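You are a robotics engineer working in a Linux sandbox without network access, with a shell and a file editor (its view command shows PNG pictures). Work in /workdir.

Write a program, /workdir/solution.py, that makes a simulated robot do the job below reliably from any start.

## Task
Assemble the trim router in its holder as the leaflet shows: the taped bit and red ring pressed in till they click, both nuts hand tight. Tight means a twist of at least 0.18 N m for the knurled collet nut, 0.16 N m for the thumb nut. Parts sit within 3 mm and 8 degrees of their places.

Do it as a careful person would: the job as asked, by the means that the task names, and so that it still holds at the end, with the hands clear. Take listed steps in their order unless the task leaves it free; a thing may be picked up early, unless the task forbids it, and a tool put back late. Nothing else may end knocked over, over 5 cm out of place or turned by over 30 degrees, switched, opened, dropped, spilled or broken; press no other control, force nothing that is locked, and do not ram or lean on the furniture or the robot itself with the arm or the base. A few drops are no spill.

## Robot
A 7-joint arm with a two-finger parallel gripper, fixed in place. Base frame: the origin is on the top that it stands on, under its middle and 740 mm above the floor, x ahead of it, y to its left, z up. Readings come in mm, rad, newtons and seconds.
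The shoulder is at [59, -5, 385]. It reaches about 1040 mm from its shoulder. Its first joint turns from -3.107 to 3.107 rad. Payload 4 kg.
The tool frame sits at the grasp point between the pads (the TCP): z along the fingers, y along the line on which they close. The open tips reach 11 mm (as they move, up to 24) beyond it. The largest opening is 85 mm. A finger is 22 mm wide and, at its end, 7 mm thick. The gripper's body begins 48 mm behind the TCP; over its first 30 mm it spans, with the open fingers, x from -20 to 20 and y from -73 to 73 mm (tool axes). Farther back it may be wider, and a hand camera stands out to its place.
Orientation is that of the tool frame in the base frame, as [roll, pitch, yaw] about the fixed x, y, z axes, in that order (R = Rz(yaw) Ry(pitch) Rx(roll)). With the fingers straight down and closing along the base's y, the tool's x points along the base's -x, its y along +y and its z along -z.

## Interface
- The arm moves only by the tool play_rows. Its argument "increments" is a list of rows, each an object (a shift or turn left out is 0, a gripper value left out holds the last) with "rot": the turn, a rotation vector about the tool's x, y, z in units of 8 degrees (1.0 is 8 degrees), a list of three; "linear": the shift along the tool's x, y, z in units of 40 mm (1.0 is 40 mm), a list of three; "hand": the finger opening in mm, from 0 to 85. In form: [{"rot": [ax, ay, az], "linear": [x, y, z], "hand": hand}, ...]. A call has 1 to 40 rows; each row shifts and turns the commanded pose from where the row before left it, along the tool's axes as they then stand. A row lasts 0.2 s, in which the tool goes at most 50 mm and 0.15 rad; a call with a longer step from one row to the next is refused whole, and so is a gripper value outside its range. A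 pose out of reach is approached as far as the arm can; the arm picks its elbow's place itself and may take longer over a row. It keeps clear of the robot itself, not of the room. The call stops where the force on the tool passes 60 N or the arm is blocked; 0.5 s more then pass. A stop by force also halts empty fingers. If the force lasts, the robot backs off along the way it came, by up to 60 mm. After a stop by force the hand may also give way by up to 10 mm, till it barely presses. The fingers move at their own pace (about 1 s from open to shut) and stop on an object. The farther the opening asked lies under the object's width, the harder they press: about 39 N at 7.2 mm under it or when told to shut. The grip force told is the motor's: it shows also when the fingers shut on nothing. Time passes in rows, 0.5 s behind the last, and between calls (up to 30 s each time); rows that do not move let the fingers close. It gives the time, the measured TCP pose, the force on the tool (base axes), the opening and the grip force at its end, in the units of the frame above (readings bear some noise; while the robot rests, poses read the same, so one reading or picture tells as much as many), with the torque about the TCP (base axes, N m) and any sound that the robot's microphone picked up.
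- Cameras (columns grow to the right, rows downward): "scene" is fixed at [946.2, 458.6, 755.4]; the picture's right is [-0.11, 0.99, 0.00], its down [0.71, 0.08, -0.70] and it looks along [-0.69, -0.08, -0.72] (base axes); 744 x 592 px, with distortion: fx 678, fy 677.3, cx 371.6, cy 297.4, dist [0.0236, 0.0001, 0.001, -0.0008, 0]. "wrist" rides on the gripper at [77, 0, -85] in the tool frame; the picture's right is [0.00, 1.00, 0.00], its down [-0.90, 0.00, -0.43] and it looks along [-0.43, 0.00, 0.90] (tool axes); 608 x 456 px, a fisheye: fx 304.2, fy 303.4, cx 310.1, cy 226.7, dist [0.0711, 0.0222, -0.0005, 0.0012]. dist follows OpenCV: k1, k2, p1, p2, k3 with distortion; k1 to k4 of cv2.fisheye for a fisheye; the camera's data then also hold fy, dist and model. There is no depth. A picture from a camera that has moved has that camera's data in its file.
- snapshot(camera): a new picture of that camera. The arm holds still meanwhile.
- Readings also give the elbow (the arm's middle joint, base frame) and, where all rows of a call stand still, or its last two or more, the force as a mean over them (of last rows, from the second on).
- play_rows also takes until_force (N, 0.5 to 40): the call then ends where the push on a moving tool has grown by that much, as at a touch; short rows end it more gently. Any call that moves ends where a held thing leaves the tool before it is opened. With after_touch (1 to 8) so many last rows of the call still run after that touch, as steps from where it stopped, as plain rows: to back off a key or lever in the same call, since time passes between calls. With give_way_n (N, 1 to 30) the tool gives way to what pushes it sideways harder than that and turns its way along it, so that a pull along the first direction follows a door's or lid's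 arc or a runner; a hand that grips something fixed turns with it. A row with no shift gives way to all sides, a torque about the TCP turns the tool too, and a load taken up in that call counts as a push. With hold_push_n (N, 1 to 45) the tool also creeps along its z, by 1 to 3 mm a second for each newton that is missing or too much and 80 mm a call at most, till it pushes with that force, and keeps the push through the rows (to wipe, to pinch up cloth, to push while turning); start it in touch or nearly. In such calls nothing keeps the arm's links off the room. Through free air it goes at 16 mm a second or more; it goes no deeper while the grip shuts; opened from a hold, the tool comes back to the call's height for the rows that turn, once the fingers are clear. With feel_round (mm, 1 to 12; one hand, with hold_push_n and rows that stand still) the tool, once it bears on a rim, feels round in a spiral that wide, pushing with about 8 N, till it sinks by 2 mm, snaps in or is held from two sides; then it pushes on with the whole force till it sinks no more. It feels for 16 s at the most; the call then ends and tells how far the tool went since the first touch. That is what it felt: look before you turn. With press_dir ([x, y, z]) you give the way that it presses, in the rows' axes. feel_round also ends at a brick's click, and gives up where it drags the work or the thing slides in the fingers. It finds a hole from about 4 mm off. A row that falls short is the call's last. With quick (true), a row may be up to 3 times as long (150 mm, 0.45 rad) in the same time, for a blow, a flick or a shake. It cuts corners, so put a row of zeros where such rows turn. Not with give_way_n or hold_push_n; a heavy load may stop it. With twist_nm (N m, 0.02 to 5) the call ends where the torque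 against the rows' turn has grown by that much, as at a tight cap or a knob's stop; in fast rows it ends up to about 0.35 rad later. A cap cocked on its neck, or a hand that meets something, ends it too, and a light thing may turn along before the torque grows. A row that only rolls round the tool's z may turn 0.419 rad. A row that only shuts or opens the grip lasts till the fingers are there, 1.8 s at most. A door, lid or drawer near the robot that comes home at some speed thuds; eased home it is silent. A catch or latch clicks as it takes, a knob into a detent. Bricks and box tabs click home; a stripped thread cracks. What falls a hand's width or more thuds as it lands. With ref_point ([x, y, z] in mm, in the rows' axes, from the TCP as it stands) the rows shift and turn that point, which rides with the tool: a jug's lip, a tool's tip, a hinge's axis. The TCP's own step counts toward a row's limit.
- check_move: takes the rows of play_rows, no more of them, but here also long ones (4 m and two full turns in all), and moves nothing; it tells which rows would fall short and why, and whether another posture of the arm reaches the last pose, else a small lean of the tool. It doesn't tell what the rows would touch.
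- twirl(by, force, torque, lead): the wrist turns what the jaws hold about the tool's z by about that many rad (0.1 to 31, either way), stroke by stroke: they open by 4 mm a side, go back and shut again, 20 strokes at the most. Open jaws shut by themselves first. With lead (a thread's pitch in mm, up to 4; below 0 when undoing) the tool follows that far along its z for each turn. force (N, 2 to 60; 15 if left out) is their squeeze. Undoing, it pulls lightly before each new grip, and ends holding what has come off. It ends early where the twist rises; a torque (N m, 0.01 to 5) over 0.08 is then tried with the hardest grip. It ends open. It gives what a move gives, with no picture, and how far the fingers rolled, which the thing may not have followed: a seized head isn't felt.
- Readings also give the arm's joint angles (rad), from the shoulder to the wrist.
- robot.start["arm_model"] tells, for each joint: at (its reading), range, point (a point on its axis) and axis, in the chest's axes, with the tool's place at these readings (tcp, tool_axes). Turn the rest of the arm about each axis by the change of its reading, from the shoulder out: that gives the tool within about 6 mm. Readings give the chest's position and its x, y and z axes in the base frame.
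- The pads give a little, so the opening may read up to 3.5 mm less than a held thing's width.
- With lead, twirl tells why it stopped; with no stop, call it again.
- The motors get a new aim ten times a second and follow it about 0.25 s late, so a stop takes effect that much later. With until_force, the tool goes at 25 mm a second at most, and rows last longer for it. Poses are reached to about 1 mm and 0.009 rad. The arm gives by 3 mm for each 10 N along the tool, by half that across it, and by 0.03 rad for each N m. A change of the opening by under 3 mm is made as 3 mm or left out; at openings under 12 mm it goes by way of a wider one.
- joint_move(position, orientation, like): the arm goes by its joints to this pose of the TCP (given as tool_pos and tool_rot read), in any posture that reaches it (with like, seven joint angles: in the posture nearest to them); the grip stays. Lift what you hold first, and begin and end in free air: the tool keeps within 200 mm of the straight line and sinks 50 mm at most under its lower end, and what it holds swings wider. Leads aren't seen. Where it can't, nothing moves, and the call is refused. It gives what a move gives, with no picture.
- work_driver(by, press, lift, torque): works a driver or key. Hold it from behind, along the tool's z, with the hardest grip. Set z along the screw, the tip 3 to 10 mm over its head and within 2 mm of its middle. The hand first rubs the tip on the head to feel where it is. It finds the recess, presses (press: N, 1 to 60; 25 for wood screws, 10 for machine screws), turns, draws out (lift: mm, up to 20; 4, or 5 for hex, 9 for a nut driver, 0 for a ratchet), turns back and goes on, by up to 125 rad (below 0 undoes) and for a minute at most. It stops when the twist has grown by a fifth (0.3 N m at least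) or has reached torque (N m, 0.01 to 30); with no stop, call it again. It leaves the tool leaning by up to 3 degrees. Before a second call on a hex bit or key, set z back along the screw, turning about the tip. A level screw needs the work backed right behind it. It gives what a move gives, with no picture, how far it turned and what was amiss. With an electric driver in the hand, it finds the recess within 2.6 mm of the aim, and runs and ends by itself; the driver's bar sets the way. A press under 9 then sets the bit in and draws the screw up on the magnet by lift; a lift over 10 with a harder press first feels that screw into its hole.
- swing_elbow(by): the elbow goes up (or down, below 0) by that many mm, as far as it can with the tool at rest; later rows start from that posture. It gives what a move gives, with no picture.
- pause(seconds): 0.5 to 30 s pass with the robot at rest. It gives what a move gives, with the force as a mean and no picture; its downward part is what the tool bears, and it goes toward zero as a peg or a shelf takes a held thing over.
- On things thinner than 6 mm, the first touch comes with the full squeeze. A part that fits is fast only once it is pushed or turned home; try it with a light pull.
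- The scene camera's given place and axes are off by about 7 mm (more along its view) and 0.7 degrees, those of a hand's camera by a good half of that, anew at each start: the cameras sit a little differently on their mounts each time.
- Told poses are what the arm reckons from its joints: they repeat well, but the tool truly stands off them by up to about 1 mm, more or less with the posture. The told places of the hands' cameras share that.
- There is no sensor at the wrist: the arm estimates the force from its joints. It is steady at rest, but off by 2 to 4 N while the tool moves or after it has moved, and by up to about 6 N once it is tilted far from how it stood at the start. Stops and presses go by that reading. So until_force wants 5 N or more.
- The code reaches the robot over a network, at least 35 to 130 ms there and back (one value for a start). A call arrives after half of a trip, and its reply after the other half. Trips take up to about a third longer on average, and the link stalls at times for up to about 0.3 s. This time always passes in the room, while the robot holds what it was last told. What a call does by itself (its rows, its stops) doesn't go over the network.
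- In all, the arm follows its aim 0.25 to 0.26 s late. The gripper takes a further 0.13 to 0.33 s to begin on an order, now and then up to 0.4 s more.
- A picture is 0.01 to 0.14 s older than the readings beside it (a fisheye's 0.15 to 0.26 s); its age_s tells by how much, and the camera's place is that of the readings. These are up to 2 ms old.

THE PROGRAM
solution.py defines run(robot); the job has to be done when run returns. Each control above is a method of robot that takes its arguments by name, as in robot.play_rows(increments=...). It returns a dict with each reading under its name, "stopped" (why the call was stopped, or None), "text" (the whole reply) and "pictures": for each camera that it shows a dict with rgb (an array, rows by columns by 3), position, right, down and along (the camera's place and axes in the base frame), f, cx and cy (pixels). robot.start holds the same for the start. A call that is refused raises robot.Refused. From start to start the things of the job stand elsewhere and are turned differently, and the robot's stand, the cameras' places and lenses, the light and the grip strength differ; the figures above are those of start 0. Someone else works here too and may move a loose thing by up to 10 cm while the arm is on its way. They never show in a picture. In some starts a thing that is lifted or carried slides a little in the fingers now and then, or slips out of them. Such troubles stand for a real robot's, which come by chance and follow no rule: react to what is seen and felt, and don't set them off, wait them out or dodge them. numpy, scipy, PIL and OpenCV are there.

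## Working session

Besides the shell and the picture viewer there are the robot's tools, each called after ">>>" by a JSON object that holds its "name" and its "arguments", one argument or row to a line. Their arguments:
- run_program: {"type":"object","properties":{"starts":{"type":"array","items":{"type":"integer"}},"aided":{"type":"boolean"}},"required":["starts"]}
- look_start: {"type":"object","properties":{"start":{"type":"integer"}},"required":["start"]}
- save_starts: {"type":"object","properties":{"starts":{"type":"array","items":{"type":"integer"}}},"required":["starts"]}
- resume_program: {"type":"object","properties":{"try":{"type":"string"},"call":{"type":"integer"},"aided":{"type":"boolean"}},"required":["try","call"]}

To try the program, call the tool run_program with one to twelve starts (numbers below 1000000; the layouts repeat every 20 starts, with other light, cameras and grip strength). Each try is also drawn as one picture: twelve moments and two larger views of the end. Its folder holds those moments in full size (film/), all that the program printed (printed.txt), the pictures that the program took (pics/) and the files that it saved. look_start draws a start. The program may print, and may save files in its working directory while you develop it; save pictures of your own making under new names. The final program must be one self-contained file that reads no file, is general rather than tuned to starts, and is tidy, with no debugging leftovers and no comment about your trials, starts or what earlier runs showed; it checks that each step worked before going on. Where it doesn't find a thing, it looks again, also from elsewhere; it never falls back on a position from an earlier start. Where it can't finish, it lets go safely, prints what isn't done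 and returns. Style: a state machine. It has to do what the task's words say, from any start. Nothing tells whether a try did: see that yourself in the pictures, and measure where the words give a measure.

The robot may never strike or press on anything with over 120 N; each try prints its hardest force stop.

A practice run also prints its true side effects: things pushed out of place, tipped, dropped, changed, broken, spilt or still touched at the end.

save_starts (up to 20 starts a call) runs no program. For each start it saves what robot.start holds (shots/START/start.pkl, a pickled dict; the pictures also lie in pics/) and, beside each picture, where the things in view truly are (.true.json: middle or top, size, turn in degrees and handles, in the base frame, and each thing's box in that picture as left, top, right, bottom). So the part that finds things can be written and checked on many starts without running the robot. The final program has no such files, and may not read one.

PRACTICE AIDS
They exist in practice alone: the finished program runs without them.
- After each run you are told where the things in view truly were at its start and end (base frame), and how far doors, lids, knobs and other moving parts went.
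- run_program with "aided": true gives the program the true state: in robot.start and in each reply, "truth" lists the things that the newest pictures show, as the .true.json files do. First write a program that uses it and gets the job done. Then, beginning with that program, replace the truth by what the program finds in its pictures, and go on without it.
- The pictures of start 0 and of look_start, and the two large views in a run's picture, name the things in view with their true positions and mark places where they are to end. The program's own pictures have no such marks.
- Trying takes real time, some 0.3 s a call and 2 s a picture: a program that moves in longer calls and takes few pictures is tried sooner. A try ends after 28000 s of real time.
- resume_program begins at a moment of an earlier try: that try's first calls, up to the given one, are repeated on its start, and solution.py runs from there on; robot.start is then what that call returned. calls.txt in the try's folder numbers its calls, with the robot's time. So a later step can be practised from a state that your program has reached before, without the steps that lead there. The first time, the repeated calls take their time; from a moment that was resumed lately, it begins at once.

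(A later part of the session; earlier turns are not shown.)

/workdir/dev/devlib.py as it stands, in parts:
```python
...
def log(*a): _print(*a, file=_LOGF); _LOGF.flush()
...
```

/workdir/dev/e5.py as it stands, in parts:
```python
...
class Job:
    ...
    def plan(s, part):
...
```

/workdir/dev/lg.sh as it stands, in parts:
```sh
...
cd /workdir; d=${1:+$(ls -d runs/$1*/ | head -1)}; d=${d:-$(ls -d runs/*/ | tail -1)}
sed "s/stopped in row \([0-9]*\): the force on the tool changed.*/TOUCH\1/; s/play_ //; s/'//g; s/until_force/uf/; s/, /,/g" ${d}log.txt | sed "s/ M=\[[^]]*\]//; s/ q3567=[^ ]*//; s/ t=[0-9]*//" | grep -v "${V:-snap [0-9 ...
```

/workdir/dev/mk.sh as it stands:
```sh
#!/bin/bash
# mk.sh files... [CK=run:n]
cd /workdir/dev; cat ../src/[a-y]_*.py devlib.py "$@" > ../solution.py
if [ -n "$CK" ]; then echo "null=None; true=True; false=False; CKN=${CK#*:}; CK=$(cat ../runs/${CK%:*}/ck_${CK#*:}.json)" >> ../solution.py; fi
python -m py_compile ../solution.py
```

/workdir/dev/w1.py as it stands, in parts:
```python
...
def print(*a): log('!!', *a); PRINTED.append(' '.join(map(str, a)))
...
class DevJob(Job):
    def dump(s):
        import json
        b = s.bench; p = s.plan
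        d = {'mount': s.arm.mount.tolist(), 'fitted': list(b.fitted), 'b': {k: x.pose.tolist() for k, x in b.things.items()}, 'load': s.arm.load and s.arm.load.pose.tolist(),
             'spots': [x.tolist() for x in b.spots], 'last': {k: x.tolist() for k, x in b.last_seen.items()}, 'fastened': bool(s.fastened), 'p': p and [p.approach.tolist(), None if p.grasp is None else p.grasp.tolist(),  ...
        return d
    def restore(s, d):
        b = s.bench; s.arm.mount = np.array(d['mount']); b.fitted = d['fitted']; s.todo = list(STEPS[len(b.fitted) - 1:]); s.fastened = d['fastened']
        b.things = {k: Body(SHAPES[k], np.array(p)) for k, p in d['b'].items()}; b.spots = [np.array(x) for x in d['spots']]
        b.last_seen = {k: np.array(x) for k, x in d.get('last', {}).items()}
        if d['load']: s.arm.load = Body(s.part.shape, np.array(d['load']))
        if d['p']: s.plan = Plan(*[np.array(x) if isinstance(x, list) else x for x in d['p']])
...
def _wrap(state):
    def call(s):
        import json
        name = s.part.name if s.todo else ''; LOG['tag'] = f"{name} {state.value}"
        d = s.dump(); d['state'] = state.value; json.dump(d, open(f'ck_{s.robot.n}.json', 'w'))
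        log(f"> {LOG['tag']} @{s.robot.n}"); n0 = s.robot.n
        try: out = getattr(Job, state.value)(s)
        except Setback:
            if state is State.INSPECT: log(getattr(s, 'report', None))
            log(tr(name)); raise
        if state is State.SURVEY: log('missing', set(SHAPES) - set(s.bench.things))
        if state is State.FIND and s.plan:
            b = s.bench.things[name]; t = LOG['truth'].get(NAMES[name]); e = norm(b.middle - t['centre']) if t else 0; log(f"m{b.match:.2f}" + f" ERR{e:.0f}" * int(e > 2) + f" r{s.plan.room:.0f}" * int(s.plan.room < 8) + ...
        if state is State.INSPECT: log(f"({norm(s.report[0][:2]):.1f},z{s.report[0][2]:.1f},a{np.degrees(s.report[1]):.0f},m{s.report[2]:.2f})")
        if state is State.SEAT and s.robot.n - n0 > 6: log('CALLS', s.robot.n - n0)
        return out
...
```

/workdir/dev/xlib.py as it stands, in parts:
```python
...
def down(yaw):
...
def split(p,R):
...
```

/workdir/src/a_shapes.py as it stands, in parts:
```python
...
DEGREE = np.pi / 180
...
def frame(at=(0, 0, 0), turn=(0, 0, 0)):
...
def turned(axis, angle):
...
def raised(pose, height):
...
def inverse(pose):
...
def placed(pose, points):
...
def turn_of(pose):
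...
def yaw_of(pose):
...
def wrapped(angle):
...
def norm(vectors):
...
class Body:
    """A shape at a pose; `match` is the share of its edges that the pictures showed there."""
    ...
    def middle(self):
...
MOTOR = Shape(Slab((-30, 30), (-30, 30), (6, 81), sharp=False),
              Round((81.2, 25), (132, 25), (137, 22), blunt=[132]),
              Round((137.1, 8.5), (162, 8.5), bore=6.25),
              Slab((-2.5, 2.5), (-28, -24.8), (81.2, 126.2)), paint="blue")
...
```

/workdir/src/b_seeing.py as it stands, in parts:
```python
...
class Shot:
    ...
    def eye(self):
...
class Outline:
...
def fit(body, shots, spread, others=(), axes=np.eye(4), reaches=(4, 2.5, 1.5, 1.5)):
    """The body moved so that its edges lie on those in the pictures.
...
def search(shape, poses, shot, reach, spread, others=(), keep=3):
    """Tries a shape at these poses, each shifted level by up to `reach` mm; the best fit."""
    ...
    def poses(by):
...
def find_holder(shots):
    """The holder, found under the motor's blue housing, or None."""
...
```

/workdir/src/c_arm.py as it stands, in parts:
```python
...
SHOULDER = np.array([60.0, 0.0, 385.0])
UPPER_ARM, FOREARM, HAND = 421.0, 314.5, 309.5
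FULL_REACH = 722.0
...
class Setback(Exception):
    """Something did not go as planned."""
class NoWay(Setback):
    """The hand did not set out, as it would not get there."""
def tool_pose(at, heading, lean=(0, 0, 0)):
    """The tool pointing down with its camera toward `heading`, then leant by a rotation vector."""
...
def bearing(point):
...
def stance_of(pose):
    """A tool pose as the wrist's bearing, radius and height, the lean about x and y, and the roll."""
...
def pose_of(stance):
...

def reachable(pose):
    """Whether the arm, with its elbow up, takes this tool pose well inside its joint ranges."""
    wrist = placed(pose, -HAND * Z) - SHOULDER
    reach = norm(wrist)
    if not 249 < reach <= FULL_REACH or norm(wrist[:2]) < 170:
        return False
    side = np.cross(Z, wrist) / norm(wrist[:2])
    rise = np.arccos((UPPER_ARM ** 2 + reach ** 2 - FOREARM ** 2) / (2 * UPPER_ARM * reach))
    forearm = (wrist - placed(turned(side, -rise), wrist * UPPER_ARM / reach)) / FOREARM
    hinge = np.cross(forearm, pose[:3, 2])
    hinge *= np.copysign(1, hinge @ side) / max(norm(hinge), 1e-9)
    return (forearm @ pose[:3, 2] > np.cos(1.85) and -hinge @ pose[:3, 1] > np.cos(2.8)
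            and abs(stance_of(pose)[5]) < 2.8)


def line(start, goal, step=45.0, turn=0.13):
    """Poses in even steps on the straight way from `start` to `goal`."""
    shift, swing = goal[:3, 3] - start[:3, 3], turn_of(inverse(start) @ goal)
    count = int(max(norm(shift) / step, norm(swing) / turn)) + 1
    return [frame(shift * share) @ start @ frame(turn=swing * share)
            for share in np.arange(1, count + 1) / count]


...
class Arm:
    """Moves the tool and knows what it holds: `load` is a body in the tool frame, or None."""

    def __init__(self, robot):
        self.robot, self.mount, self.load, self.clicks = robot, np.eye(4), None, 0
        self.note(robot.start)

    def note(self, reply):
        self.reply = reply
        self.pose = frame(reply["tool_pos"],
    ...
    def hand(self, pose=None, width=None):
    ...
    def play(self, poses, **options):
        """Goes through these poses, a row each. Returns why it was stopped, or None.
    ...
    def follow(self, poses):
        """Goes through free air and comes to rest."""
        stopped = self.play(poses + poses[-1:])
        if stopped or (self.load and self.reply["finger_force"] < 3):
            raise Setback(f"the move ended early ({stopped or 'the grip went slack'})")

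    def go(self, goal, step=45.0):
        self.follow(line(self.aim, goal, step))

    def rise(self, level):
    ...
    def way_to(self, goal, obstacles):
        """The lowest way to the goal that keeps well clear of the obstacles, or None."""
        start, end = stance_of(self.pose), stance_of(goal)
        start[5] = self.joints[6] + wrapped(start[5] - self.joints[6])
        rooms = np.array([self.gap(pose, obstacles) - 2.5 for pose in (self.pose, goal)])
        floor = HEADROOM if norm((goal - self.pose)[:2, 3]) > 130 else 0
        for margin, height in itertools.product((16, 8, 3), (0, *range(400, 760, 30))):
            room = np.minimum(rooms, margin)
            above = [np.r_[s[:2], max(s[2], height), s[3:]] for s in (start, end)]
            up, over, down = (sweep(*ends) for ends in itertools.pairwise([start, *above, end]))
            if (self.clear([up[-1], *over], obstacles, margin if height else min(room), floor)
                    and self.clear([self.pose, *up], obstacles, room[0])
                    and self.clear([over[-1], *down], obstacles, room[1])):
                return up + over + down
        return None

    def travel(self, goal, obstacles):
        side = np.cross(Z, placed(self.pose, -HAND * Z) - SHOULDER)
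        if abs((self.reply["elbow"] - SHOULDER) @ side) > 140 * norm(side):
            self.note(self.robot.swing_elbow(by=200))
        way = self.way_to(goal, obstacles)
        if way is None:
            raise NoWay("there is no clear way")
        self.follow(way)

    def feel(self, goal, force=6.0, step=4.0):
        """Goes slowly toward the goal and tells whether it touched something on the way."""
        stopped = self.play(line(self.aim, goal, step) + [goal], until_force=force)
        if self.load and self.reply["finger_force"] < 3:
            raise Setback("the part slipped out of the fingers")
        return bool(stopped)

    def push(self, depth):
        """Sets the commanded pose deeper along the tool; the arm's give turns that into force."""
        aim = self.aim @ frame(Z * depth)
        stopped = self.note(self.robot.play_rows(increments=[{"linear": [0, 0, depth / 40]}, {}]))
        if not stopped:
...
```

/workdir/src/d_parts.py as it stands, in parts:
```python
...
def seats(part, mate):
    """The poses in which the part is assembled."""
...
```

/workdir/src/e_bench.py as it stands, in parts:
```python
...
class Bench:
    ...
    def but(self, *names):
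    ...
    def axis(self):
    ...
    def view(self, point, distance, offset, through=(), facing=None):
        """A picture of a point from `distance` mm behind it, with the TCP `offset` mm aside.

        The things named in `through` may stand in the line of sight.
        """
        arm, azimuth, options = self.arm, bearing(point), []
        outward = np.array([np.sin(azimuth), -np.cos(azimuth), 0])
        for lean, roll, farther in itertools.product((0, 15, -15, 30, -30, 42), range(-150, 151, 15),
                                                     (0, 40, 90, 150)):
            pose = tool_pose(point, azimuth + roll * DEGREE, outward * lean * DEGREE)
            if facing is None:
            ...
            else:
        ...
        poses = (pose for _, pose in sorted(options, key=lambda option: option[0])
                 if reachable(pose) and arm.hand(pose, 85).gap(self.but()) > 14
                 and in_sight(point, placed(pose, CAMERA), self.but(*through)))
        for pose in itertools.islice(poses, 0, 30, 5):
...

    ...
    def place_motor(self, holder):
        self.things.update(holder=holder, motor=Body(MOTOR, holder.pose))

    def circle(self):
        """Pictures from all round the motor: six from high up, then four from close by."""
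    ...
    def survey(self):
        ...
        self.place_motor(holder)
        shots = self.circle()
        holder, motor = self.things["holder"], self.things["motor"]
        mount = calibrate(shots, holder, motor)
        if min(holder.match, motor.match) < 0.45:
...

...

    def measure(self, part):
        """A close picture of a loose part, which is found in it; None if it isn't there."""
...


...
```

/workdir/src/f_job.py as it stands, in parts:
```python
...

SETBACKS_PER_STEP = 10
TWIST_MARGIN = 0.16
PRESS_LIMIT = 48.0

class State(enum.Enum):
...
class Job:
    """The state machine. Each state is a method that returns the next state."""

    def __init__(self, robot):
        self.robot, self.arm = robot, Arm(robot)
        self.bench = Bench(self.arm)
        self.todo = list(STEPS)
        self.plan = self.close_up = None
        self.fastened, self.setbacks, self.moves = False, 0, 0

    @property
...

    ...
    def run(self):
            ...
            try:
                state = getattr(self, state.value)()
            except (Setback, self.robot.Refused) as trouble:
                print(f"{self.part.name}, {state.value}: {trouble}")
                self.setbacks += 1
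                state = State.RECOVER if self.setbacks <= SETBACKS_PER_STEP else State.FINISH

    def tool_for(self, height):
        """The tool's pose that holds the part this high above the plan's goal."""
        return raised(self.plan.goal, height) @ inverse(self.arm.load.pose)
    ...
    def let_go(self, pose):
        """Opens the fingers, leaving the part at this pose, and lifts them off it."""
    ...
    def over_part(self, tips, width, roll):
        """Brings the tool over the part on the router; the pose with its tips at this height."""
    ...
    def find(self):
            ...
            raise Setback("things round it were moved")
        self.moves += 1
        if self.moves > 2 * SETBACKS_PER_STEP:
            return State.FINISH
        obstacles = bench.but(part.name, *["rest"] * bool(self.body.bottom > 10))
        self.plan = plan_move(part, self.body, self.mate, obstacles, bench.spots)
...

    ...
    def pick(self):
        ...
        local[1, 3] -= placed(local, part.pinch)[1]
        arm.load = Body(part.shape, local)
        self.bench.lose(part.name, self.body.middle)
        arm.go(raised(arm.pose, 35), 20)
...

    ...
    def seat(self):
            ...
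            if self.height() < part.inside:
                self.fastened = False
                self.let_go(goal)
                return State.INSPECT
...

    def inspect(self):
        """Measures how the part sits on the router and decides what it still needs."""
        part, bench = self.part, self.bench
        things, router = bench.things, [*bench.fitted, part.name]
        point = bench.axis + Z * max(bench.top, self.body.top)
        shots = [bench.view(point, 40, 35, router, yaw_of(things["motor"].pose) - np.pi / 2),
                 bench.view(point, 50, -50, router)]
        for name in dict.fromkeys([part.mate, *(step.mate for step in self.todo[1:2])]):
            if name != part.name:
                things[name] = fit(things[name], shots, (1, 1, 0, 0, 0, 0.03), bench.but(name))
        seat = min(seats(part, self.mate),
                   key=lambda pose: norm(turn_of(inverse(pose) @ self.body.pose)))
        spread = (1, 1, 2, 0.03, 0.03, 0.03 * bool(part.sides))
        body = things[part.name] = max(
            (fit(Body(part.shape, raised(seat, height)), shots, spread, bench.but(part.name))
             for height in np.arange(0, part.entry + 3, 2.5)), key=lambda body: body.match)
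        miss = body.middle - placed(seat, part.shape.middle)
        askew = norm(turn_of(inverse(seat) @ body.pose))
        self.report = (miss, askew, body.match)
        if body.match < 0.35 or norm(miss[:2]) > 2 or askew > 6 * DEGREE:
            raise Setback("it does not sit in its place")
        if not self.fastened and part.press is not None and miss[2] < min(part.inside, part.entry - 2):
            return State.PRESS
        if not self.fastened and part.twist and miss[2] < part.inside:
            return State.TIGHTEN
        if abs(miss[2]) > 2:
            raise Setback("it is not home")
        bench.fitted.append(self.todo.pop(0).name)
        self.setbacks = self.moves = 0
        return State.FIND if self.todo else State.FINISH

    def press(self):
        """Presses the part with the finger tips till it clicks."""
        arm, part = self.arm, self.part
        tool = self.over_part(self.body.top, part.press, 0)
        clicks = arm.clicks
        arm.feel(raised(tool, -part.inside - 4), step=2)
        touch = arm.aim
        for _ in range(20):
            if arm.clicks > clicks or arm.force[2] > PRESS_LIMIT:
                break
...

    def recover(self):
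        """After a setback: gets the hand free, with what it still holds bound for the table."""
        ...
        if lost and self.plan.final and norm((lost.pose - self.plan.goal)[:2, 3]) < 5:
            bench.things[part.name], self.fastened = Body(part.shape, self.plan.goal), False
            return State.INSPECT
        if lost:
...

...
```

```bash
cd /workdir; grep twirl runs/020_start3/log.txt | sed -n 6,10p | cut -c1-520; grep -B1 -A14 "thumb nut pick @38" runs/020_start3/log.txt | sed "s/ M=\[[^]]*\]//; s/ q3567=[^ ]*//; s/'//g" | cut -c1-200; ls runs/020_start3 | head -3; ls runs/020_start3/film
```

```text
  #366 twirl {'by': 12, 'force': 15, 'torque': 0.32, 'lead': 1.0} t=907 p=[381.0, 501.0, 236.5] F=[1.6, 0.0, -1.0] M=[0.0, 0.32, 0.1] w=40.2/0.0 q3567=-0.1,0.1,1.1,-0.5  {'fingers rolled': 12.008, 'strokes': 6}
  #367 twirl {'by': 12, 'force': 15, 'torque': 0.32, 'lead': 1.0} t=927 p=[382.3, 498.0, 239.9] F=[0.8, -0.3, -0.1] M=[-0.04, 0.1, 0.02] w=0.0/33.5 q3567=0.1,-0.1,1.1,-1.2 the grip shut on nothing {'fingers rolled': 1.693, 'strokes': 2}
  #368 twirl {'by': 12, 'force': 15, 'torque': 0.32, 'lead': 1.0} t=929 p=[382.3, 498.0, 239.9] F=[0.6, -0.4, -0.1] M=[-0.03, 0.09, 0.03] w=0.0/33.6 q3567=0.1,-0.1,1.1,-1.2 the jaws are shut, and hold nothing {'fingers rolled': 0.0, 'strokes': 0}
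  #369 twirl {'by': 12, 'force': 15, 'torque': 0.32, 'lead': 1.0} t=931 p=[382.3, 498.0, 239.9] F=[0.5, -0.3, 0.1] M=[-0.05, 0.07, 0.03] w=0.0/34.5 q3567=0.1,-0.1,1.1,-1.2 the jaws are shut, and hold nothing {'fingers rolled': 0.0, 'strokes': 0}
  #370 twirl {'by': 12, 'force': 15, 'torque': 0.32, 'lead': 1.0} t=933 p=[382.3, 498.0, 239.9] F=[0.6, -0.3, -0.2] M=[-0.04, 0.06, 0.04] w=0.0/34.1 q3567=0.1,-0.1,1.1,-1.2 the jaws are shut, and hold nothing {'fingers rolled': 0.0, 'strokes': 0}
m0.88 ERR3 r6
> thumb nut pick @380
  #381 play_ {n: 19} t=954 p=[383.3, 501.8, 263.4] F=[1.6, 0.3, -1.3] w=85.0/0.0  
  #382 snap 96 thumb nut pick
  #383 play_ {n: 1, hand: 41.0} t=956 p=[383.3, 501.8, 263.5] F=[1.4, 0.3, -1.5] w=40.9/0.1  
  #384 play_ {n: 2} t=957 p=[382.8, 502.0, 246.8] F=[1.3, 1.1, 1.4] w=40.9/0.1  
  #385 play_ {until_force: 6.0, n: 5} t=958 p=[382.7, 501.8, 231.7] F=[0.5, 0.1, 1.9] w=40.9/0.0  
  #386 play_ {until_force: 6.0, n: 2} t=959 p=[382.7, 501.9, 229.8] F=[0.6, -0.3, 0.6] w=40.9/0.0  
  #387 play_ {n: 1, hand: 18.0} t=961 p=[382.7, 501.9, 229.6] F=[0.8, -0.3, 0.7] w=26.9/41.2  
  #388 play_ {n: 3} t=963 p=[382.6, 501.2, 264.9] F=[-1.3, -0.9, -5.6] w=26.9/41.3  
  #389 snap 97 thumb nut pick
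= grip 97 shift [0.29 0.1  1.93] pitch -1.0 m 0.61 true [-0.9 -0.3  3. ] t 1 1
> thumb nut carry @389
  #390 play_ {n: 7} t=965 p=[380.1, 502.3, 264.3] F=[3.3, -1.1, -3.9] w=26.9/41.1  
  #391 snap 98 thumb nut carry
  #392 play_ {n: 2} t=966 p=[379.5, 501.7, 249.4] F=[1.0, -2.2, -2.5] w=26.9/41.1  
calls.txt
ck_0.json
ck_100.json
00_0s.png
01_30s.png
02_81s.png
03_108s.png
04_139s.png
05_301s.png
06_373s.png
07_514s.png
08_636s.png
09_845s.png
10_1190s.png
11_1278s.png
```

```bash
cd /workdir; python - <<'P'
import re,glob
for f in sorted(glob.glob('runs/020*/log.txt')):
    cur=None;out=[];prev=None
    for l in open(f):
        if l.startswith('>'):
            cur=l.split()[-2]
            if cur=='tighten': out.append('\n   '+l[2:8])
        elif cur=='tighten' and ('twirl' in l or 'until' in l):
            p=[float(x) for x in re.search(r'p=\[([^]]*)\]',l)[1].split(',')]
            if 'until' in l: p0=p; out.append(f"z{p[2]:.1f}")
            else: out.append(f"({p[0]-p0[0]:.1f},{p[1]-p0[1]:.1f},{p[2]-p0[2]:.1f})")
    print(f[9:17],*out[:22])
P
```

```text
start0/l 
   collet z183.0 (-0.4,0.5,-2.0) (0.2,0.4,-3.5) (0.6,-0.4,-3.7) 
   thumb  z232.8 (-0.2,-1.6,0.7) (0.5,-2.6,1.8) (1.5,-2.9,2.1) (2.6,-4.8,2.1) (4.1,-6.2,3.0) 
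   thumb  z226.2 (1.3,-1.2,-0.9) (2.1,-2.3,-0.5)
start1/l 
   collet z180.5 (0.2,-0.5,-1.4) (-0.3,-1.0,-2.5) (-0.7,-1.5,-2.6)
start12/
start14/ 
   collet z181.5 (0.3,0.3,-2.6) (0.0,-0.1,-3.9) (-0.4,0.2,-4.1) 
   thumb  z232.8 (1.3,-2.2,-0.4) (2.8,-3.7,0.6) (3.0,-2.2,-0.1) (4.1,-5.1,0.5) (5.7,-6.1,0.9) 
   thumb  z226.5 (1.2,-1.0,1.4) (2.3,-2.2,1.6)
start2/l 
   collet z181.3 (0.2,-1.0,-2.5) (0.0,-0.8,-3.3) (0.0,-1.1,-3.6) 
   thumb  z232.2 (-0.2,0.8,-0.6) (-0.4,-0.2,0.3) (-1.0,1.1,-0.9) (-2.9,-0.2,0.1) (-3.7,-2.2,0.7)
start3/l 
   collet z181.4 (-0.1,-0.3,-1.9) (-0.6,0.1,-3.3) (-0.8,0.3,-3.5) 
   thumb  z233.6 (0.2,0.2,-0.4) (0.6,-0.9,0.0) (0.8,-1.6,2.9) (2.1,-4.6,6.3) (2.1,-4.6,6.3) (2.1,-4.6,6.3) (2.1,-4.6,6.3) (2.1,-4.6,6.3) (2.1,-4.6,6.3) 
   thumb  z227.0 (2.5,-1.0,2.0) (4.2,-2.7,2.4) 
   thumb  z226.8
start6/l
start9/l 
   collet z180.9 (0.5,0.3,-1.9) (0.5,0.2,-3.3) (0.7,0.1,-3.5) 
   thumb  z231.6 (-1.4,-1.6,-0.6) (-1.3,-2.2,-1.4) (-0.7,-2.8,0.0) (1.6,-3.7,0.0) (1.9,-4.9,0.1)
```

```bash
cd /workdir; cat > dev/ed.py <<'P'
def sub(f,a,b):
    f='/workdir/'+f; s=open(f).read(); assert s.count(a)==1,(f,a,s.count(a)); open(f,'w').write(s.replace(a,b))
def cut(f,a,b,new):
    f='/workdir/'+f; s=open(f).read(); i=s.index(a); j=s.index(b,i+1) if b else len(s); open(f,'w').write(s[:i]+new+s[j:])
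P
python - <<'P'
exec(open('/workdir/dev/ed.py').read())
f='src/c_arm.py'
cut(f,"def reachable(","def line(",'''def reachable(pose, least_bend=-1.85):
    """Whether the arm, with its elbow up, takes this tool pose well inside its joint ranges.

    The wrist's bend counts positive toward the shoulder.
    """
    wrist = placed(pose, -HAND * Z) - SHOULDER
    reach = norm(wrist)
    if not 249 < reach <= FULL_REACH or norm(wrist[:2]) < 170:
        return False
    side = np.cross(Z, wrist) / norm(wrist[:2])
    rise = np.arccos((UPPER_ARM ** 2 + reach ** 2 - FOREARM ** 2) / (2 * UPPER_ARM * reach))
    forearm = (wrist - placed(turned(side, -rise), wrist * UPPER_ARM / reach)) / FOREARM
    hinge = np.cross(forearm, pose[:3, 2])
    sign = np.copysign(1, hinge @ side)
    bend = sign * np.arctan2(norm(hinge), forearm @ pose[:3, 2])
    return (least_bend < bend < 1.85 and abs(stance_of(pose)[5]) < 2.8
            and -sign * hinge @ pose[:3, 1] > np.cos(2.8) * norm(hinge))


''')
sub(f,'''        stopped = self.play(poses + poses[-1:])
        if stopped or (self.load and self.reply["finger_force"] < 3):
            raise Setback(f"the move ended early ({stopped or 'the grip went slack'})")
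''','''        stopped = self.play(poses + poses[-1:])
        miss = inverse(poses[-1]) @ self.pose
        if stopped or (self.load and self.reply["finger_force"] < 3):
            raise Setback(f"the move ended early ({stopped or 'the grip went slack'})")
        if norm(miss[:3, 3]) > 10 or norm(turn_of(miss)) > 0.08:
            raise Setback("the arm fell short")
''')
cut(f,"    def travel(self","    def feel(self",'''    def travel(self, goal, obstacles):
        """Goes to the goal through free air, after mending the arm's posture if need be."""
        side = np.cross(Z, placed(self.pose, -HAND * Z) - SHOULDER)
        if abs((self.reply["elbow"] - SHOULDER) @ side) > 140 * norm(side):
            self.note(self.robot.swing_elbow(by=200))
        if abs(self.joints[4]) > np.pi / 2:
            self.unflip_wrist(obstacles)
        self.follow(self.way_to(goal, obstacles))

    def unflip_wrist(self, obstacles):
        """Turns the wrist the right way round again, high above the bench."""
        stance = np.r_[self.open_side, 480, 690, 0, 0, stance_of(self.pose)[5]]
        self.follow(self.way_to(pose_of(stance), obstacles))
        pose = pose_of(np.r_[stance[:5], 0])
        self.note(self.robot.joint_move(
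            position=pose[:3, 3].tolist(),
            orientation=Rotation.from_matrix(pose[:3, :3]).as_euler("xyz").tolist(),
            like=[float(self.open_side), 0.42, 0, 1.39, 0, 1.33, 0]))

''')
sub(f,'''        """The lowest way to the goal that keeps well clear of the obstacles, or None."""
        start, end = stance_of(self.pose), stance_of(goal)
        start[5] = self.joints[6] + wrapped(start[5] - self.joints[6])
''','''        """The lowest way to the goal that keeps well clear of the obstacles."""
        start, end = stance_of(self.pose), stance_of(goal)
        if abs(start[5]) > 2.5 and abs(self.joints[6]) > 1.5:
            start[5] = self.joints[6] + wrapped(start[5] - self.joints[6])
''')
sub(f,'''                return up + over + down
        return None
''','''                return up + over + down
        raise NoWay("there is no clear way")
''')
sub(f,'''        self.note(robot.start)
''','''        self.note(robot.start)
        self.open_side = bearing(self.pose[:3, 3])
''')
sub(f,'''    """Moves the tool and knows what it holds: `load` is a body in the tool frame, or None."""''','''    """Moves the tool and knows what it holds.

    `load` is a body in the tool frame, or None; `open_side` is a bearing with free air above it.
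    """''')
f='src/e_bench.py'
sub(f,"if reachable(pose) and arm.hand(pose, 85)","if reachable(pose, 0.3) and arm.hand(pose, 85)")
sub(f,'''motor=Body(MOTOR, holder.pose))
''','''motor=Body(MOTOR, holder.pose))
        self.arm.open_side = bearing(self.axis)
''')
sub(f,'''        shots = self.circle()
''','''        shots = self.circle()
        self.place_motor(find_holder(shots))
''')
sub(f,'''    def measure(self, part):''','''    def follow_turn(self, name, shots):
        """Measures a piece of the router again, which may have been turned about the motor's axis."""
        body, pivot = self.things[name], frame(self.axis)
        best = max((fit(Body(body.shape, pivot @ turned(Z, yaw) @ inverse(pivot) @ body.pose), shots,
                        (1, 1, 0, 0, 0, 0.03), self.but(name))
                    for yaw in np.arange(-7.5, 8, 2.5) * DEGREE), key=lambda body: body.match)
        if best.match > 0.3:
            change = best.pose @ inverse(body.pose)
            for other in self.fitted[self.fitted.index(name):] if name == "base" else [name]:
                self.things[other].pose = change @ self.things[other].pose

    def measure(self, part):''')
f='src/f_job.py'
sub(f,"PRESS_LIMIT = 48.0","PRESS_LIMIT = 52.0")
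sub(f,"        self.fastened, self.setbacks, self.moves = False, 0, 0\n","        self.engaged = self.fastened = False\n        self.setbacks = self.moves = 0\n")
cut(f,"    def inspect(self):","    def recover(self):",'''    def inspect(self):
        """Measures how the part sits on the router and decides what it still needs."""
        part, bench = self.part, self.bench
        router = [*bench.fitted, part.name]
        point = np.r_[self.body.middle[:2], max(bench.top, self.body.top)]
        facing = yaw_of(bench.things["motor"].pose) - np.pi / 2 + 0.4 * (self.setbacks % 3)
        shots = [bench.view(point, 45, 20, router, facing), bench.view(point, 50, -50, router)]
        for name in {part.mate, *(step.mate for step in self.todo[1:2])} - {part.name}:
            bench.follow_turn(name, shots)
        seat = min(seats(part, self.mate),
                   key=lambda pose: norm(turn_of(inverse(pose) @ self.body.pose)))
        spread = (1, 1, 2, 0.03, 0.03, 0.03 * bool(part.sides))
        body = bench.things[part.name] = max(
            (fit(Body(part.shape, raised(seat, height)), shots, spread, bench.but(part.name))
             for height in np.arange(0, part.entry + 3, 2.5)), key=lambda body: body.match)
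        miss = body.middle - placed(seat, part.shape.middle)
        askew = norm(turn_of(inverse(seat) @ body.pose))
        self.report = (miss, askew, body.match)
        if body.match < 0.35 or norm(miss[:2]) > 2.4 or askew > 6 * DEGREE or miss[2] > part.inside:
            raise Setback("it does not sit in its place")
        if not self.fastened and (part.twist or part.press is not None):
            return State.TIGHTEN if part.twist else State.PRESS
        if miss[2] > 2:
            self.fastened = False
            raise Setback("it is not home")
        bench.fitted.append(self.todo.pop(0).name)
        self.engaged = self.fastened = False
        self.setbacks = self.moves = 0
        return State.FIND if self.todo else State.FINISH

    def press(self):
        """Presses the part with the finger tips till it clicks."""
        arm, part = self.arm, self.part
        tool = self.over_part(self.body.top, part.press, 0)
        arm.feel(raised(tool, -part.inside - 4), step=2)
        touch = arm.aim
        for _ in range(22):
            if arm.clicks or arm.force[2] > PRESS_LIMIT:
                break
            arm.push(2.2)
        self.engaged = bool(arm.clicks)
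        self.fastened = self.engaged or arm.force[2] > PRESS_LIMIT
        arm.go(raised(touch, 5), 8)
        arm.rise(max(self.bench.top, self.body.top) + 15)
        return State.INSPECT

    def tighten(self):
        """Screws the nut down. It is tight once a fresh, centred grip meets the twist at once."""
        arm, part = self.arm, self.part
        tips = placed(self.body.pose, part.pinch)[2] - part.bite
        tool, rolled, stopped = self.over_part(tips, part.width + 14, 1.0), 0.0, None
        self.engaged = True
        while rolled < 55 and not stopped:
            if arm.feel(tool_pose(tool[:3, 3] - Z * rolled / (2 * np.pi), yaw_of(arm.pose))):
                break
            stopped = arm.note(self.robot.twirl(by=12, force=15, torque=part.twist + TWIST_MARGIN,
                                                lead=1.0))
            rolled += arm.reply["fingers rolled"]
        self.fastened = "torque" in (stopped or "") and rolled < 0.7
        arm.rise(max(self.bench.top, self.body.top) + 15)
        return State.INSPECT

''')
sub(f,'''        self.moves += 1
        if self.moves > 2 * SETBACKS_PER_STEP:
            return State.FINISH
''','''        if self.engaged and norm((self.body.pose - self.plan.goal)[:3, 3]) < 9:
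            return State.INSPECT
''')
sub(f,'''                state = getattr(self, state.value)()
''','''                self.moves += 1
                state = getattr(self, state.value)()
''')
sub(f,'''                state = State.RECOVER if self.setbacks <= SETBACKS_PER_STEP else State.FINISH
''','''                state = State.RECOVER
            if state and (self.setbacks > SETBACKS_PER_STEP or self.moves > STATES_PER_STEP):
                state = State.FINISH
''')
sub(f,"SETBACKS_PER_STEP = 10\n","SETBACKS_PER_STEP = 12\nSTATES_PER_STEP = 90\n")
sub(f,"                self.fastened = False\n                self.let_go(goal)","                self.let_go(goal)")
sub(f,"            bench.things[part.name], self.fastened = Body(part.shape, self.plan.goal), False\n","            bench.things[part.name] = Body(part.shape, self.plan.goal)\n")
sub(f,"        arm.load = Body(part.shape, local)\n","        arm.load, arm.clicks = Body(part.shape, local), 0\n        self.engaged = self.fastened = False\n")
sub(f,'''    """The state machine. Each state is a method that returns the next state."""''','''    """The state machine. Each state is a method that returns the next state.

    The part in hand is `engaged` once it has clicked or been turned onto its thread, so that it
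    must not be pulled at, and `fastened` once it has been pressed home or is tight.
    """''')
sub('dev/w1.py',"'fastened': bool(s.fastened),","'fastened': bool(s.fastened), 'engaged': bool(s.engaged),")
sub('dev/w1.py',"s.fastened = d['fastened']","s.fastened = d['fastened']; s.engaged = d.get('engaged', False); s.arm.open_side = bearing(np.array(d['b']['motor'])[:3, 3])")
sub('dev/w1.py',"log(getattr(s, 'report', None))","log([np.round(x, 2) for x in getattr(s, 'report', ())])")
P
grep -h q3567 runs/020_start1/log.txt | head -1; python - <<'P'
import re
print(open('/workdir/runs/020_start1/calls.txt').read()[:300])
P
cd dev; python - <<'P'
exec(open('load.py').read())
d=pickle.load(open('/workdir/shots/0/start.pkl','rb')); m=d['arm_model']
def fk(q):
    T=np.eye(4)
    for p,a,d in zip(m['point'],m['axis'],np.array(q)-m['at']): T=T@frame(p)@turned(np.array(a)/norm(np.array(a)),d)@frame(-np.array(p))
    t=np.eye(4); t[:3,:3]=np.array(m['tool_axes']).T; t[:3,3]=m['tcp']; return frame(Z*384.6)@T@t
print(stance_of(fk([0.5,0.42,0,1.39,0,1.33,0])))
for q6 in (-.5,.1,.5): q=[0.5,0.2,0,2.0,0,q6,0]; print(q6,[b for b in np.arange(-1,1,.05) if reachable(fk(q),b)][-1])
P
```

```text
  #1 play_ {'n': 13} t=4 p=[303.0, -260.9, 300.1] F=[0.9, -1.1, -1.1] M=[-0.08, 0.24, 0.31] w=85.2/0.0 q3567=0.0,-0.0,0.9,-2.4  
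1 3.5 s play_rows
2 3.5 s snapshot
3 7.1 s play_rows
4 7.2 s snapshot
5 10.7 s play_rows
6 10.8 s snapshot
7 14.5 s play_rows
8 14.6 s snapshot
9 18.2 s play_rows
10 18.2 s snapshot
11 20.3 s swing_elbow
12 23.6 s play_rows
13 23.7 s snapshot
14 27.2 s play_rows
15 27.3 s snapshot
16 30.7 s play_row
[  0.5  477.04 694.34   0.    -0.    -0.  ]
-0.5 -0.5499999999999996
0.1 0.05000000000000093
0.5 0.4500000000000013
```

```bash
cd /workdir/dev; CK=020_start1:218 ./mk.sh w1.py
```

```text
(no output)
```

>>> {"name": "resume_program", "arguments": {
  "try": "020_start1",
  "call": 218,
  "aided": true
}}

```text
start 1: the program ran to its end; ended at 530 s after 27 calls; force stops 0; side effects: none; picture: runs/021_start1/film.png
truly, at the start (base frame, mm): brass collet middle [493.0, -128.0, 12.0], turned 54.0 degrees; depth collar middle [274.0, -41.0, 7.0], turned 35.0 degrees; trimmer base middle [506.0, -569.0, 59.0], turned 142.0 degrees; sole plate middle [359.0, -399.0, 19.0], turned -28.0 degrees; edge fence middle [580.0, -229.0, 7.0], turned -94.0 degrees; knurled collet nut middle [284.0, -164.0, 9.0], turned 92.0 degrees; taped groove bit middle [361.0, -270.0, 6.0], turned 179.0 degrees; insert ring middle [439.0, -440.0, 19.0], turned -28.0 degrees; thumb nut middle [602.0, -479.0, 8.0], turned 84.0 degrees; ribbed rest middle [385.0, -413.0, 8.0], turned -28.0 degrees
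truly, at the end (base frame, mm): depth collar middle [428.0, -237.0, 88.0], turned -44.0 degrees; trimmer base middle [506.0, -569.0, 59.0], turned 142.0 degrees; sole plate middle [359.0, -399.0, 19.0], turned -28.0 degrees; edge fence middle [580.0, -229.0, 7.0], turned -94.0 degrees; knurled collet nut middle [428.0, -237.0, 161.0], turned 27.0 degrees; taped groove bit middle [428.0, -237.0, 167.0], turned -117.0 degrees; insert ring middle [439.0, -440.0, 19.0], turned -28.0 degrees; thumb nut middle [602.0, -479.0, 8.0], turned 84.0 degrees; trimmer motor middle [428.0, -237.0, 84.0], turned -43.0 degrees; ribbed rest middle [385.0, -413.0, 8.0], turned -28.0 degrees; shank block middle [216.0, -180.0, 9.0], turned -45.0 degrees; leaflet middle [386.0, 97.0, 133.0], turned -44.0 degrees
Not done: base, sole plate, ring, fence, thumb nut
```

```bash
cd /workdir; dev/sm.sh 021; grep -v snap runs/021*/log.txt | head -12 | sed "s/ M=\[[^]]*\]//; s/ F=\[[^]]*\]//; s/'//g; s/, /,/g" | cut -c1-260; grep twirl runs/021*/log.txt | sed "s/.*t=//; s/F=.*q3567//"
```

```text
## runs/021_start1/
 |BASE@218 T[[506.0,-569.0,59.0] y142 t0] !! base,find: the arm fell short recover@220 T[[506.0,-569.0,59.0] y142 t0] !! base,find: the arm fell short recover@222 T[[506.0,-569.0,59.0] y142 t0] !! base,find: the arm fell short recover@224 T[[506.0,-569.0,59.0] y142 t0] !! base,find: the arm fell short recover@226 T[[506.0,-569.0,59.0] y142 t0] !! base,find: the arm fell short recover@228 T[[506.0,-569.0,59.0] y142 t0] !! base,find: the arm fell short recover@230 T[[506.0,-569.0,59.0] y142 t0] !! base,find: the arm fell short recover@232 T[[506.0,-569.0,59.0] y142 t0] !! base,find: the arm fell short recover@234 T[[506.0,-569.0,59.0] y142 t0] !! base,find: the arm fell short recover@236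 T[[506.0,-569.0,59.0] y142 t0] !! base,find: the arm fell short recover@238 T[[506.0,-569.0,59.0] y142 t0] !! base,find: the arm fell short recover@240 T[[506.0,-569.0,59.0] y142 t0] !! base,find: the arm fell short recover@242 T[[506.0,-569.0,59.0] y142 t0] !! base,find: the arm fell short !! Not done: base,sole plate,ring,fence,thumb nut
> base find @218
  #219 swing {by: 200} t=503 p=[406.3,-255.2,227.2] w=85.2/0.1 q3567=2.1,1.8,-2.0,-3.1  {out of reach,approached as far as the arm can: row 1}
  #220 play_ {n: 11} t=504 p=[408.1,-256.1,237.7] w=85.2/0.1 q3567=2.1,1.8,-2.0,-3.1  {out of reach,approached as far as the arm can: row 3 (row 3: joint 6,7 at its end (1 is at the shoulder); short by 22.0 mm and 0.0 rad)}
T[[506.0,-569.0,59.0] y142 t0]
!! base,find: the arm fell short
> base recover @220
> base find @220
  #221 swing {by: 200} t=505 p=[408.0,-256.0,237.5] w=85.2/0.0 q3567=2.1,1.8,-2.0,-3.1  {out of reach,approached as far as the arm can: row 1}
  #222 play_ {n: 10} t=506 p=[410.8,-256.2,246.7] w=85.2/0.1 q3567=2.1,1.8,-2.1,-3.1  {out of reach,approached as far as the arm can: row 3 (row 3: joint 6,7 at its end (1 is at the shoulder); short by 29.0 mm and 0.0 rad)}
T[[506.0,-569.0,59.0] y142 t0]
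!! base,find: the arm fell short
> base recover @222
```

```bash
cd /workdir; python - <<'P'
exec(open('/workdir/dev/ed.py').read())
f='src/c_arm.py'
sub(f,'''        stance = np.r_[self.open_side, 480, 690, 0, 0, stance_of(self.pose)[5]]
        self.follow(self.way_to(pose_of(stance), obstacles))
''','''        if abs(self.joints[6]) > 2.4:
            self.play(line(self.aim, self.aim @ turned(Z, np.copysign(1, self.joints[6]))))
        stance = np.r_[self.open_side, 480, 690, 0, 0, stance_of(self.pose)[5]]
        self.play(self.way_to(pose_of(stance), obstacles))
''')
sub(f,'''        self.open_side = bearing''','''        self.open_side = bearing''')
sub(f,'''        if abs(self.joints[4]) > np.pi / 2:
''','''        if abs(self.joints[4]) > np.pi / 2 or abs(self.joints[6]) > 3:
''')
P
cd dev; CK=020_start1:218 ./mk.sh w1.py
```

```text
(no output)
```

>>> {"name": "resume_program", "arguments": {
  "try": "020_start1",
  "call": 218,
  "aided": true
}}

```text
start 1: the program ran to its end; ended at 1072 s after 211 calls; force stops 0; side effects: none; picture: runs/022_start1/film.png
truly, at the start (base frame, mm): brass collet middle [493.0, -128.0, 12.0], turned 54.0 degrees; depth collar middle [274.0, -41.0, 7.0], turned 35.0 degrees; trimmer base middle [506.0, -569.0, 59.0], turned 142.0 degrees; sole plate middle [359.0, -399.0, 19.0], turned -28.0 degrees; edge fence middle [580.0, -229.0, 7.0], turned -94.0 degrees; knurled collet nut middle [284.0, -164.0, 9.0], turned 92.0 degrees; taped groove bit middle [361.0, -270.0, 6.0], turned 179.0 degrees; insert ring middle [439.0, -440.0, 19.0], turned -28.0 degrees; thumb nut middle [602.0, -479.0, 8.0], turned 84.0 degrees; ribbed rest middle [385.0, -413.0, 8.0], turned -28.0 degrees
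truly, at the end (base frame, mm): depth collar middle [428.0, -236.0, 88.0], turned -48.0 degrees; trimmer base middle [438.0, -248.0, 154.0], turned -48.0 degrees; sole plate middle [439.0, -249.0, 184.0], turned -48.0 degrees; edge fence middle [464.0, -277.0, 194.0], turned -48.0 degrees; knurled collet nut middle [428.0, -237.0, 161.0], turned 24.0 degrees; taped groove bit middle [428.0, -237.0, 167.0], turned -120.0 degrees; insert ring middle [429.0, -237.0, 184.0], turned -14.0 degrees; thumb nut middle [464.0, -277.0, 208.0], turned -84.0 degrees; trimmer motor middle [428.0, -237.0, 84.0], turned -46.0 degrees; ribbed rest middle [385.0, -413.0, 8.0], turned -28.0 degrees; leaflet middle [386.0, 97.0, 133.0], turned -44.0 degrees; shank block middle [216.0, -180.0, 9.0], turned -45.0 degrees
The router is assembled.
```

```bash
cd /workdir; dev/sm.sh 022; grep -v snap runs/022*/log.txt | head -8 | sed "s/ M=\[[^]]*\]//; s/ F=\[[^]]*\]//; s/'//g; s/, /,/g" | cut -c1-260; grep twirl runs/022*/log.txt | sed "s/.*t=//; s/F=.*q3567//"
```

```text
## runs/022_start1/
 |BASE@218 !! base,find: it found no way there; nothing moved recover@221 !! base,find: it found no way there; nothing moved recover@224 m0.82 l8 set_down@237 m0.76 (1.5,z-0.3,a1,m0.75) |SOLE PLATE@267 m0.83 (0.5,z-0.4,a1,m0.78) |RING@291 m0.91 (0.9,z2.4,a1,m0.88) (0.6,z0.9,a1,m0.88) |FENCE@333 m0.90 (0.2,z-0.5,a1,m0.85) |THUMB NUT@357 m0.92 l0 set_down@368 m0.96 (1.8,z5.7,a1,m0.72) (0.3,z-0.2,a0,m0.73) (1.9,z-0.7,a0,m0.76) |@426 !! The router is assembled.
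> base find @218
  #219 swing {by: 200} t=503 p=[406.2,-255.0,227.3] w=85.2/0.0 q3567=2.1,1.8,-2.0,-3.1  {out of reach,approached as far as the arm can: row 1}
  #220 play_ {n: 8} t=505 p=[406.1,-255.3,227.5] w=85.2/0.0 q3567=1.8,1.9,-1.7,-2.2  
  #221 play_ {n: 10} t=508 p=[463.5,-259.9,381.1] w=85.2/0.0 q3567=1.7,2.2,-1.8,-2.5  
!! base,find: it found no way there; nothing moved
> base recover @221
> base find @221
  #222 swing {by: 200} t=511 p=[463.6,-260.3,380.6] w=85.2/0.1 q3567=0.8,2.8,-1.4,-3.0  {out of reach,approached as far as the arm can: row 1}
886 p=[468.5, -272.7, 230.8] =0.6,-0.4,1.0,-1.2  {'fingers rolled': 12.008, 'strokes': 5}
948 p=[467.5, -273.1, 229.9] =0.4,-0.3,0.9,-0.7  {'fingers rolled': 12.008, 'strokes': 6}
1000 p=[467.1, -273.6, 227.4] =1.1,-0.8,1.2,-2.9  {'fingers rolled': 12.008, 'strokes': 5}
1027 p=[465.4, -274.1, 226.4] =0.6,-0.4,1.0,-1.2 the twist at the wrist rose to the torque asked for {'fingers rolled': 2.077, 'strokes': 3}
1059 p=[463.7, -276.9, 226.6] =-0.0,0.0,0.9,0.8 the twist at the wrist rose to the torque asked for {'fingers rolled': 0.035, 'strokes': 2}
```

```bash
cd /workdir; grep -v snap runs/022*/log.txt | sed -n 8,22p | sed "s/ M=\[[^]]*\]//; s/ F=\[[^]]*\]//; s/'//g; s/, /,/g; s/np.float64//g" | cut -c1-300; grep -A22 "thumb nut tighten @" runs/022*/log.txt | grep -v snap | sed "s/ F=\[[^]]*\]//; s/'//g; s/, /,/g; s/{by.*lead: 1.0}//" | cut -c1-170 | tail -26
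```

```text
  #222 swing {by: 200} t=511 p=[463.6,-260.3,380.6] w=85.2/0.1 q3567=0.8,2.8,-1.4,-3.0  {out of reach,approached as far as the arm can: row 1}
  #223 play_ {n: 8} t=513 p=[463.2,-260.9,380.7] w=85.2/0.1 q3567=0.8,2.8,-1.4,-2.0  
  #224 play_ {n: 6} t=514 p=[463.4,-259.4,380.6] w=85.2/0.1 q3567=0.8,2.8,-1.4,-2.0  
!! base,find: it found no way there; nothing moved
> base recover @224
> base find @224
  #225 play_ {n: 6} t=516 p=[463.4,-259.6,380.4] w=85.2/0.0 q3567=0.8,2.8,-1.4,-2.0  
  #226 joint {position: [463.5022335055244,-259.972974664778,380.5],orientation: [3.141592653589793,0.0,-0.5723515937315358],like: [-0.572351593731536,0.42,0,1.39,0,1.33,0]} t=531 p=[463.3,-259.7,380.3] w=85.2/0.0 q3567=-0.0,0.0,1.3,0.0  
  #227 play_ {n: 17} t=535 p=[535.5,-514.7,183.3] w=85.2/0.0 q3567=0.3,-0.3,1.4,-1.0  
m0.82 l8
> base pick @228
  #229 play_ {n: 17} t=540 p=[510.5,-573.5,157.8] w=85.2/0.1 q3567=0.1,-0.1,1.1,0.3  
  #231 play_ {n: 1,hand: 72.0} t=541 p=[510.5,-573.5,157.7] w=72.0/0.0 q3567=0.1,-0.1,1.1,0.3  
  #232 play_ {n: 2} t=542 p=[509.5,-573.0,140.6] w=72.0/0.0 q3567=0.1,-0.1,1.1,0.3  
  #233 play_ {until_force: 6.0,n: 12} t=545 p=[510.0,-573.2,97.4] w=72.0/0.3 q3567=0.1,-0.1,1.0,0.3  
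  #405 twirl  t=948 p=[467.5,-273.1,229.9] M=[-0.17,0.22,0.13] w=39.2/0.0 q3567=0.4,-0.3,0.9,-0.7  {fingers rolled: 12.008,strokes: 6}
  #406 play_ {until_force: 6.0,n: 2} t=949 p=[468.6,-273.1,227.8] M=[-0.15,0.18,0.16] w=39.2/0.0 q3567=0.4,-0.3,0.9,-0.7  
  #407 twirl  t=1000 p=[467.1,-273.6,227.4] M=[-0.26,0.14,0.02] w=38.8/0.1 q3567=1.1,-0.8,1.2,-2.9  {fingers rolled: 12.008,strokes: 5}
  #408 play_ {until_force: 6.0,n: 2} t=1001 p=[468.7,-273.3,226.0] M=[-0.2,0.05,0.1] w=38.8/0.0 q3567=1.1,-0.8,1.2,-2.9  
  #409 twirl  t=1027 p=[465.4,-274.1,226.4] M=[0.16,0.3,0.25] w=38.8/0.1 q3567=0.6,-0.4,1.0,-1.2 the twist at the wrist rose to the torque asked for {fingers rolled: 2.07
  #410 play_ {n: 3} t=1028 p=[465.2,-274.4,260.6] M=[-0.11,0.12,0.3] w=38.8/0.1 q3567=0.6,-0.4,1.0,-1.2  
> thumb nut inspect @410
  #411 play_ {n: 9} t=1031 p=[453.2,-286.9,267.8] M=[-0.21,0.21,0.07] w=38.8/0.0 q3567=0.7,-0.4,1.1,-1.4  
  #412 play_ {n: 1,hand: 85.0} t=1032 p=[453.2,-286.9,267.8] M=[-0.23,0.21,0.07] w=84.8/0.1 q3567=0.7,-0.4,1.1,-1.4  
  #414 play_ {n: 11} t=1035 p=[484.6,-226.1,272.5] M=[-0.02,0.22,0.17] w=85.2/0.0 q3567=0.5,-0.3,1.1,-1.1  
(0.3,z-0.2,a0,m0.73)
> thumb nut tighten @415
  #416 play_ {n: 24} t=1042 p=[464.4,-275.6,262.1] M=[-0.46,0.41,0.13] w=85.2/0.1 q3567=-0.1,0.0,1.0,1.0  
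  #417 play_ {n: 1,hand: 41.0} t=1043 p=[464.4,-275.6,262.0] M=[-0.46,0.41,0.13] w=41.2/0.1 q3567=-0.1,0.0,1.0,1.0  
  #418 play_ {n: 2} t=1044 p=[464.7,-274.8,243.4] M=[-0.23,0.31,0.13] w=41.2/0.0 q3567=-0.1,0.0,1.0,1.0  
  #419 play_ {until_force: 6.0,n: 6} t=1046 p=[464.5,-274.9,226.2] M=[-0.1,0.38,0.38] w=41.2/0.2 q3567=-0.1,0.0,0.9,1.0  
  #420 twirl  t=1059 p=[463.7,-276.9,226.6] M=[-0.22,0.22,0.1] w=39.2/0.1 q3567=-0.0,0.0,0.9,0.8 the twist at the wrist rose to the torque asked for {fingers rolled: 0.03
  #421 play_ {n: 2} t=1060 p=[463.4,-275.9,255.0] M=[0.13,0.19,0.06] w=39.2/0.1 q3567=-0.0,0.0,1.0,0.8  
> thumb nut inspect @421
  #422 play_ {n: 27} t=1066 p=[449.6,-288.0,261.5] M=[-0.33,0.47,0.17] w=39.2/0.1 q3567=0.7,-0.4,1.1,-1.4  
  #423 play_ {n: 1,hand: 85.0} t=1067 p=[449.6,-287.9,261.4] M=[-0.32,0.48,0.16] w=85.2/0.1 q3567=0.7,-0.4,1.1,-1.4  
  #425 play_ {n: 11} t=1070 p=[481.4,-227.5,266.8] M=[-0.05,0.18,0.04] w=85.2/0.1 q3567=0.5,-0.3,1.0,-1.1  
(1.9,z-0.7,a0,m0.76)
>  finish @426
  #427 play_ {n: 3} t=1072 p=[482.0,-227.9,316.6] M=[-0.19,0.45,0.28] w=85.2/0.0 q3567=0.6,-0.3,1.2,-1.2  
!! The router is assembled.
```

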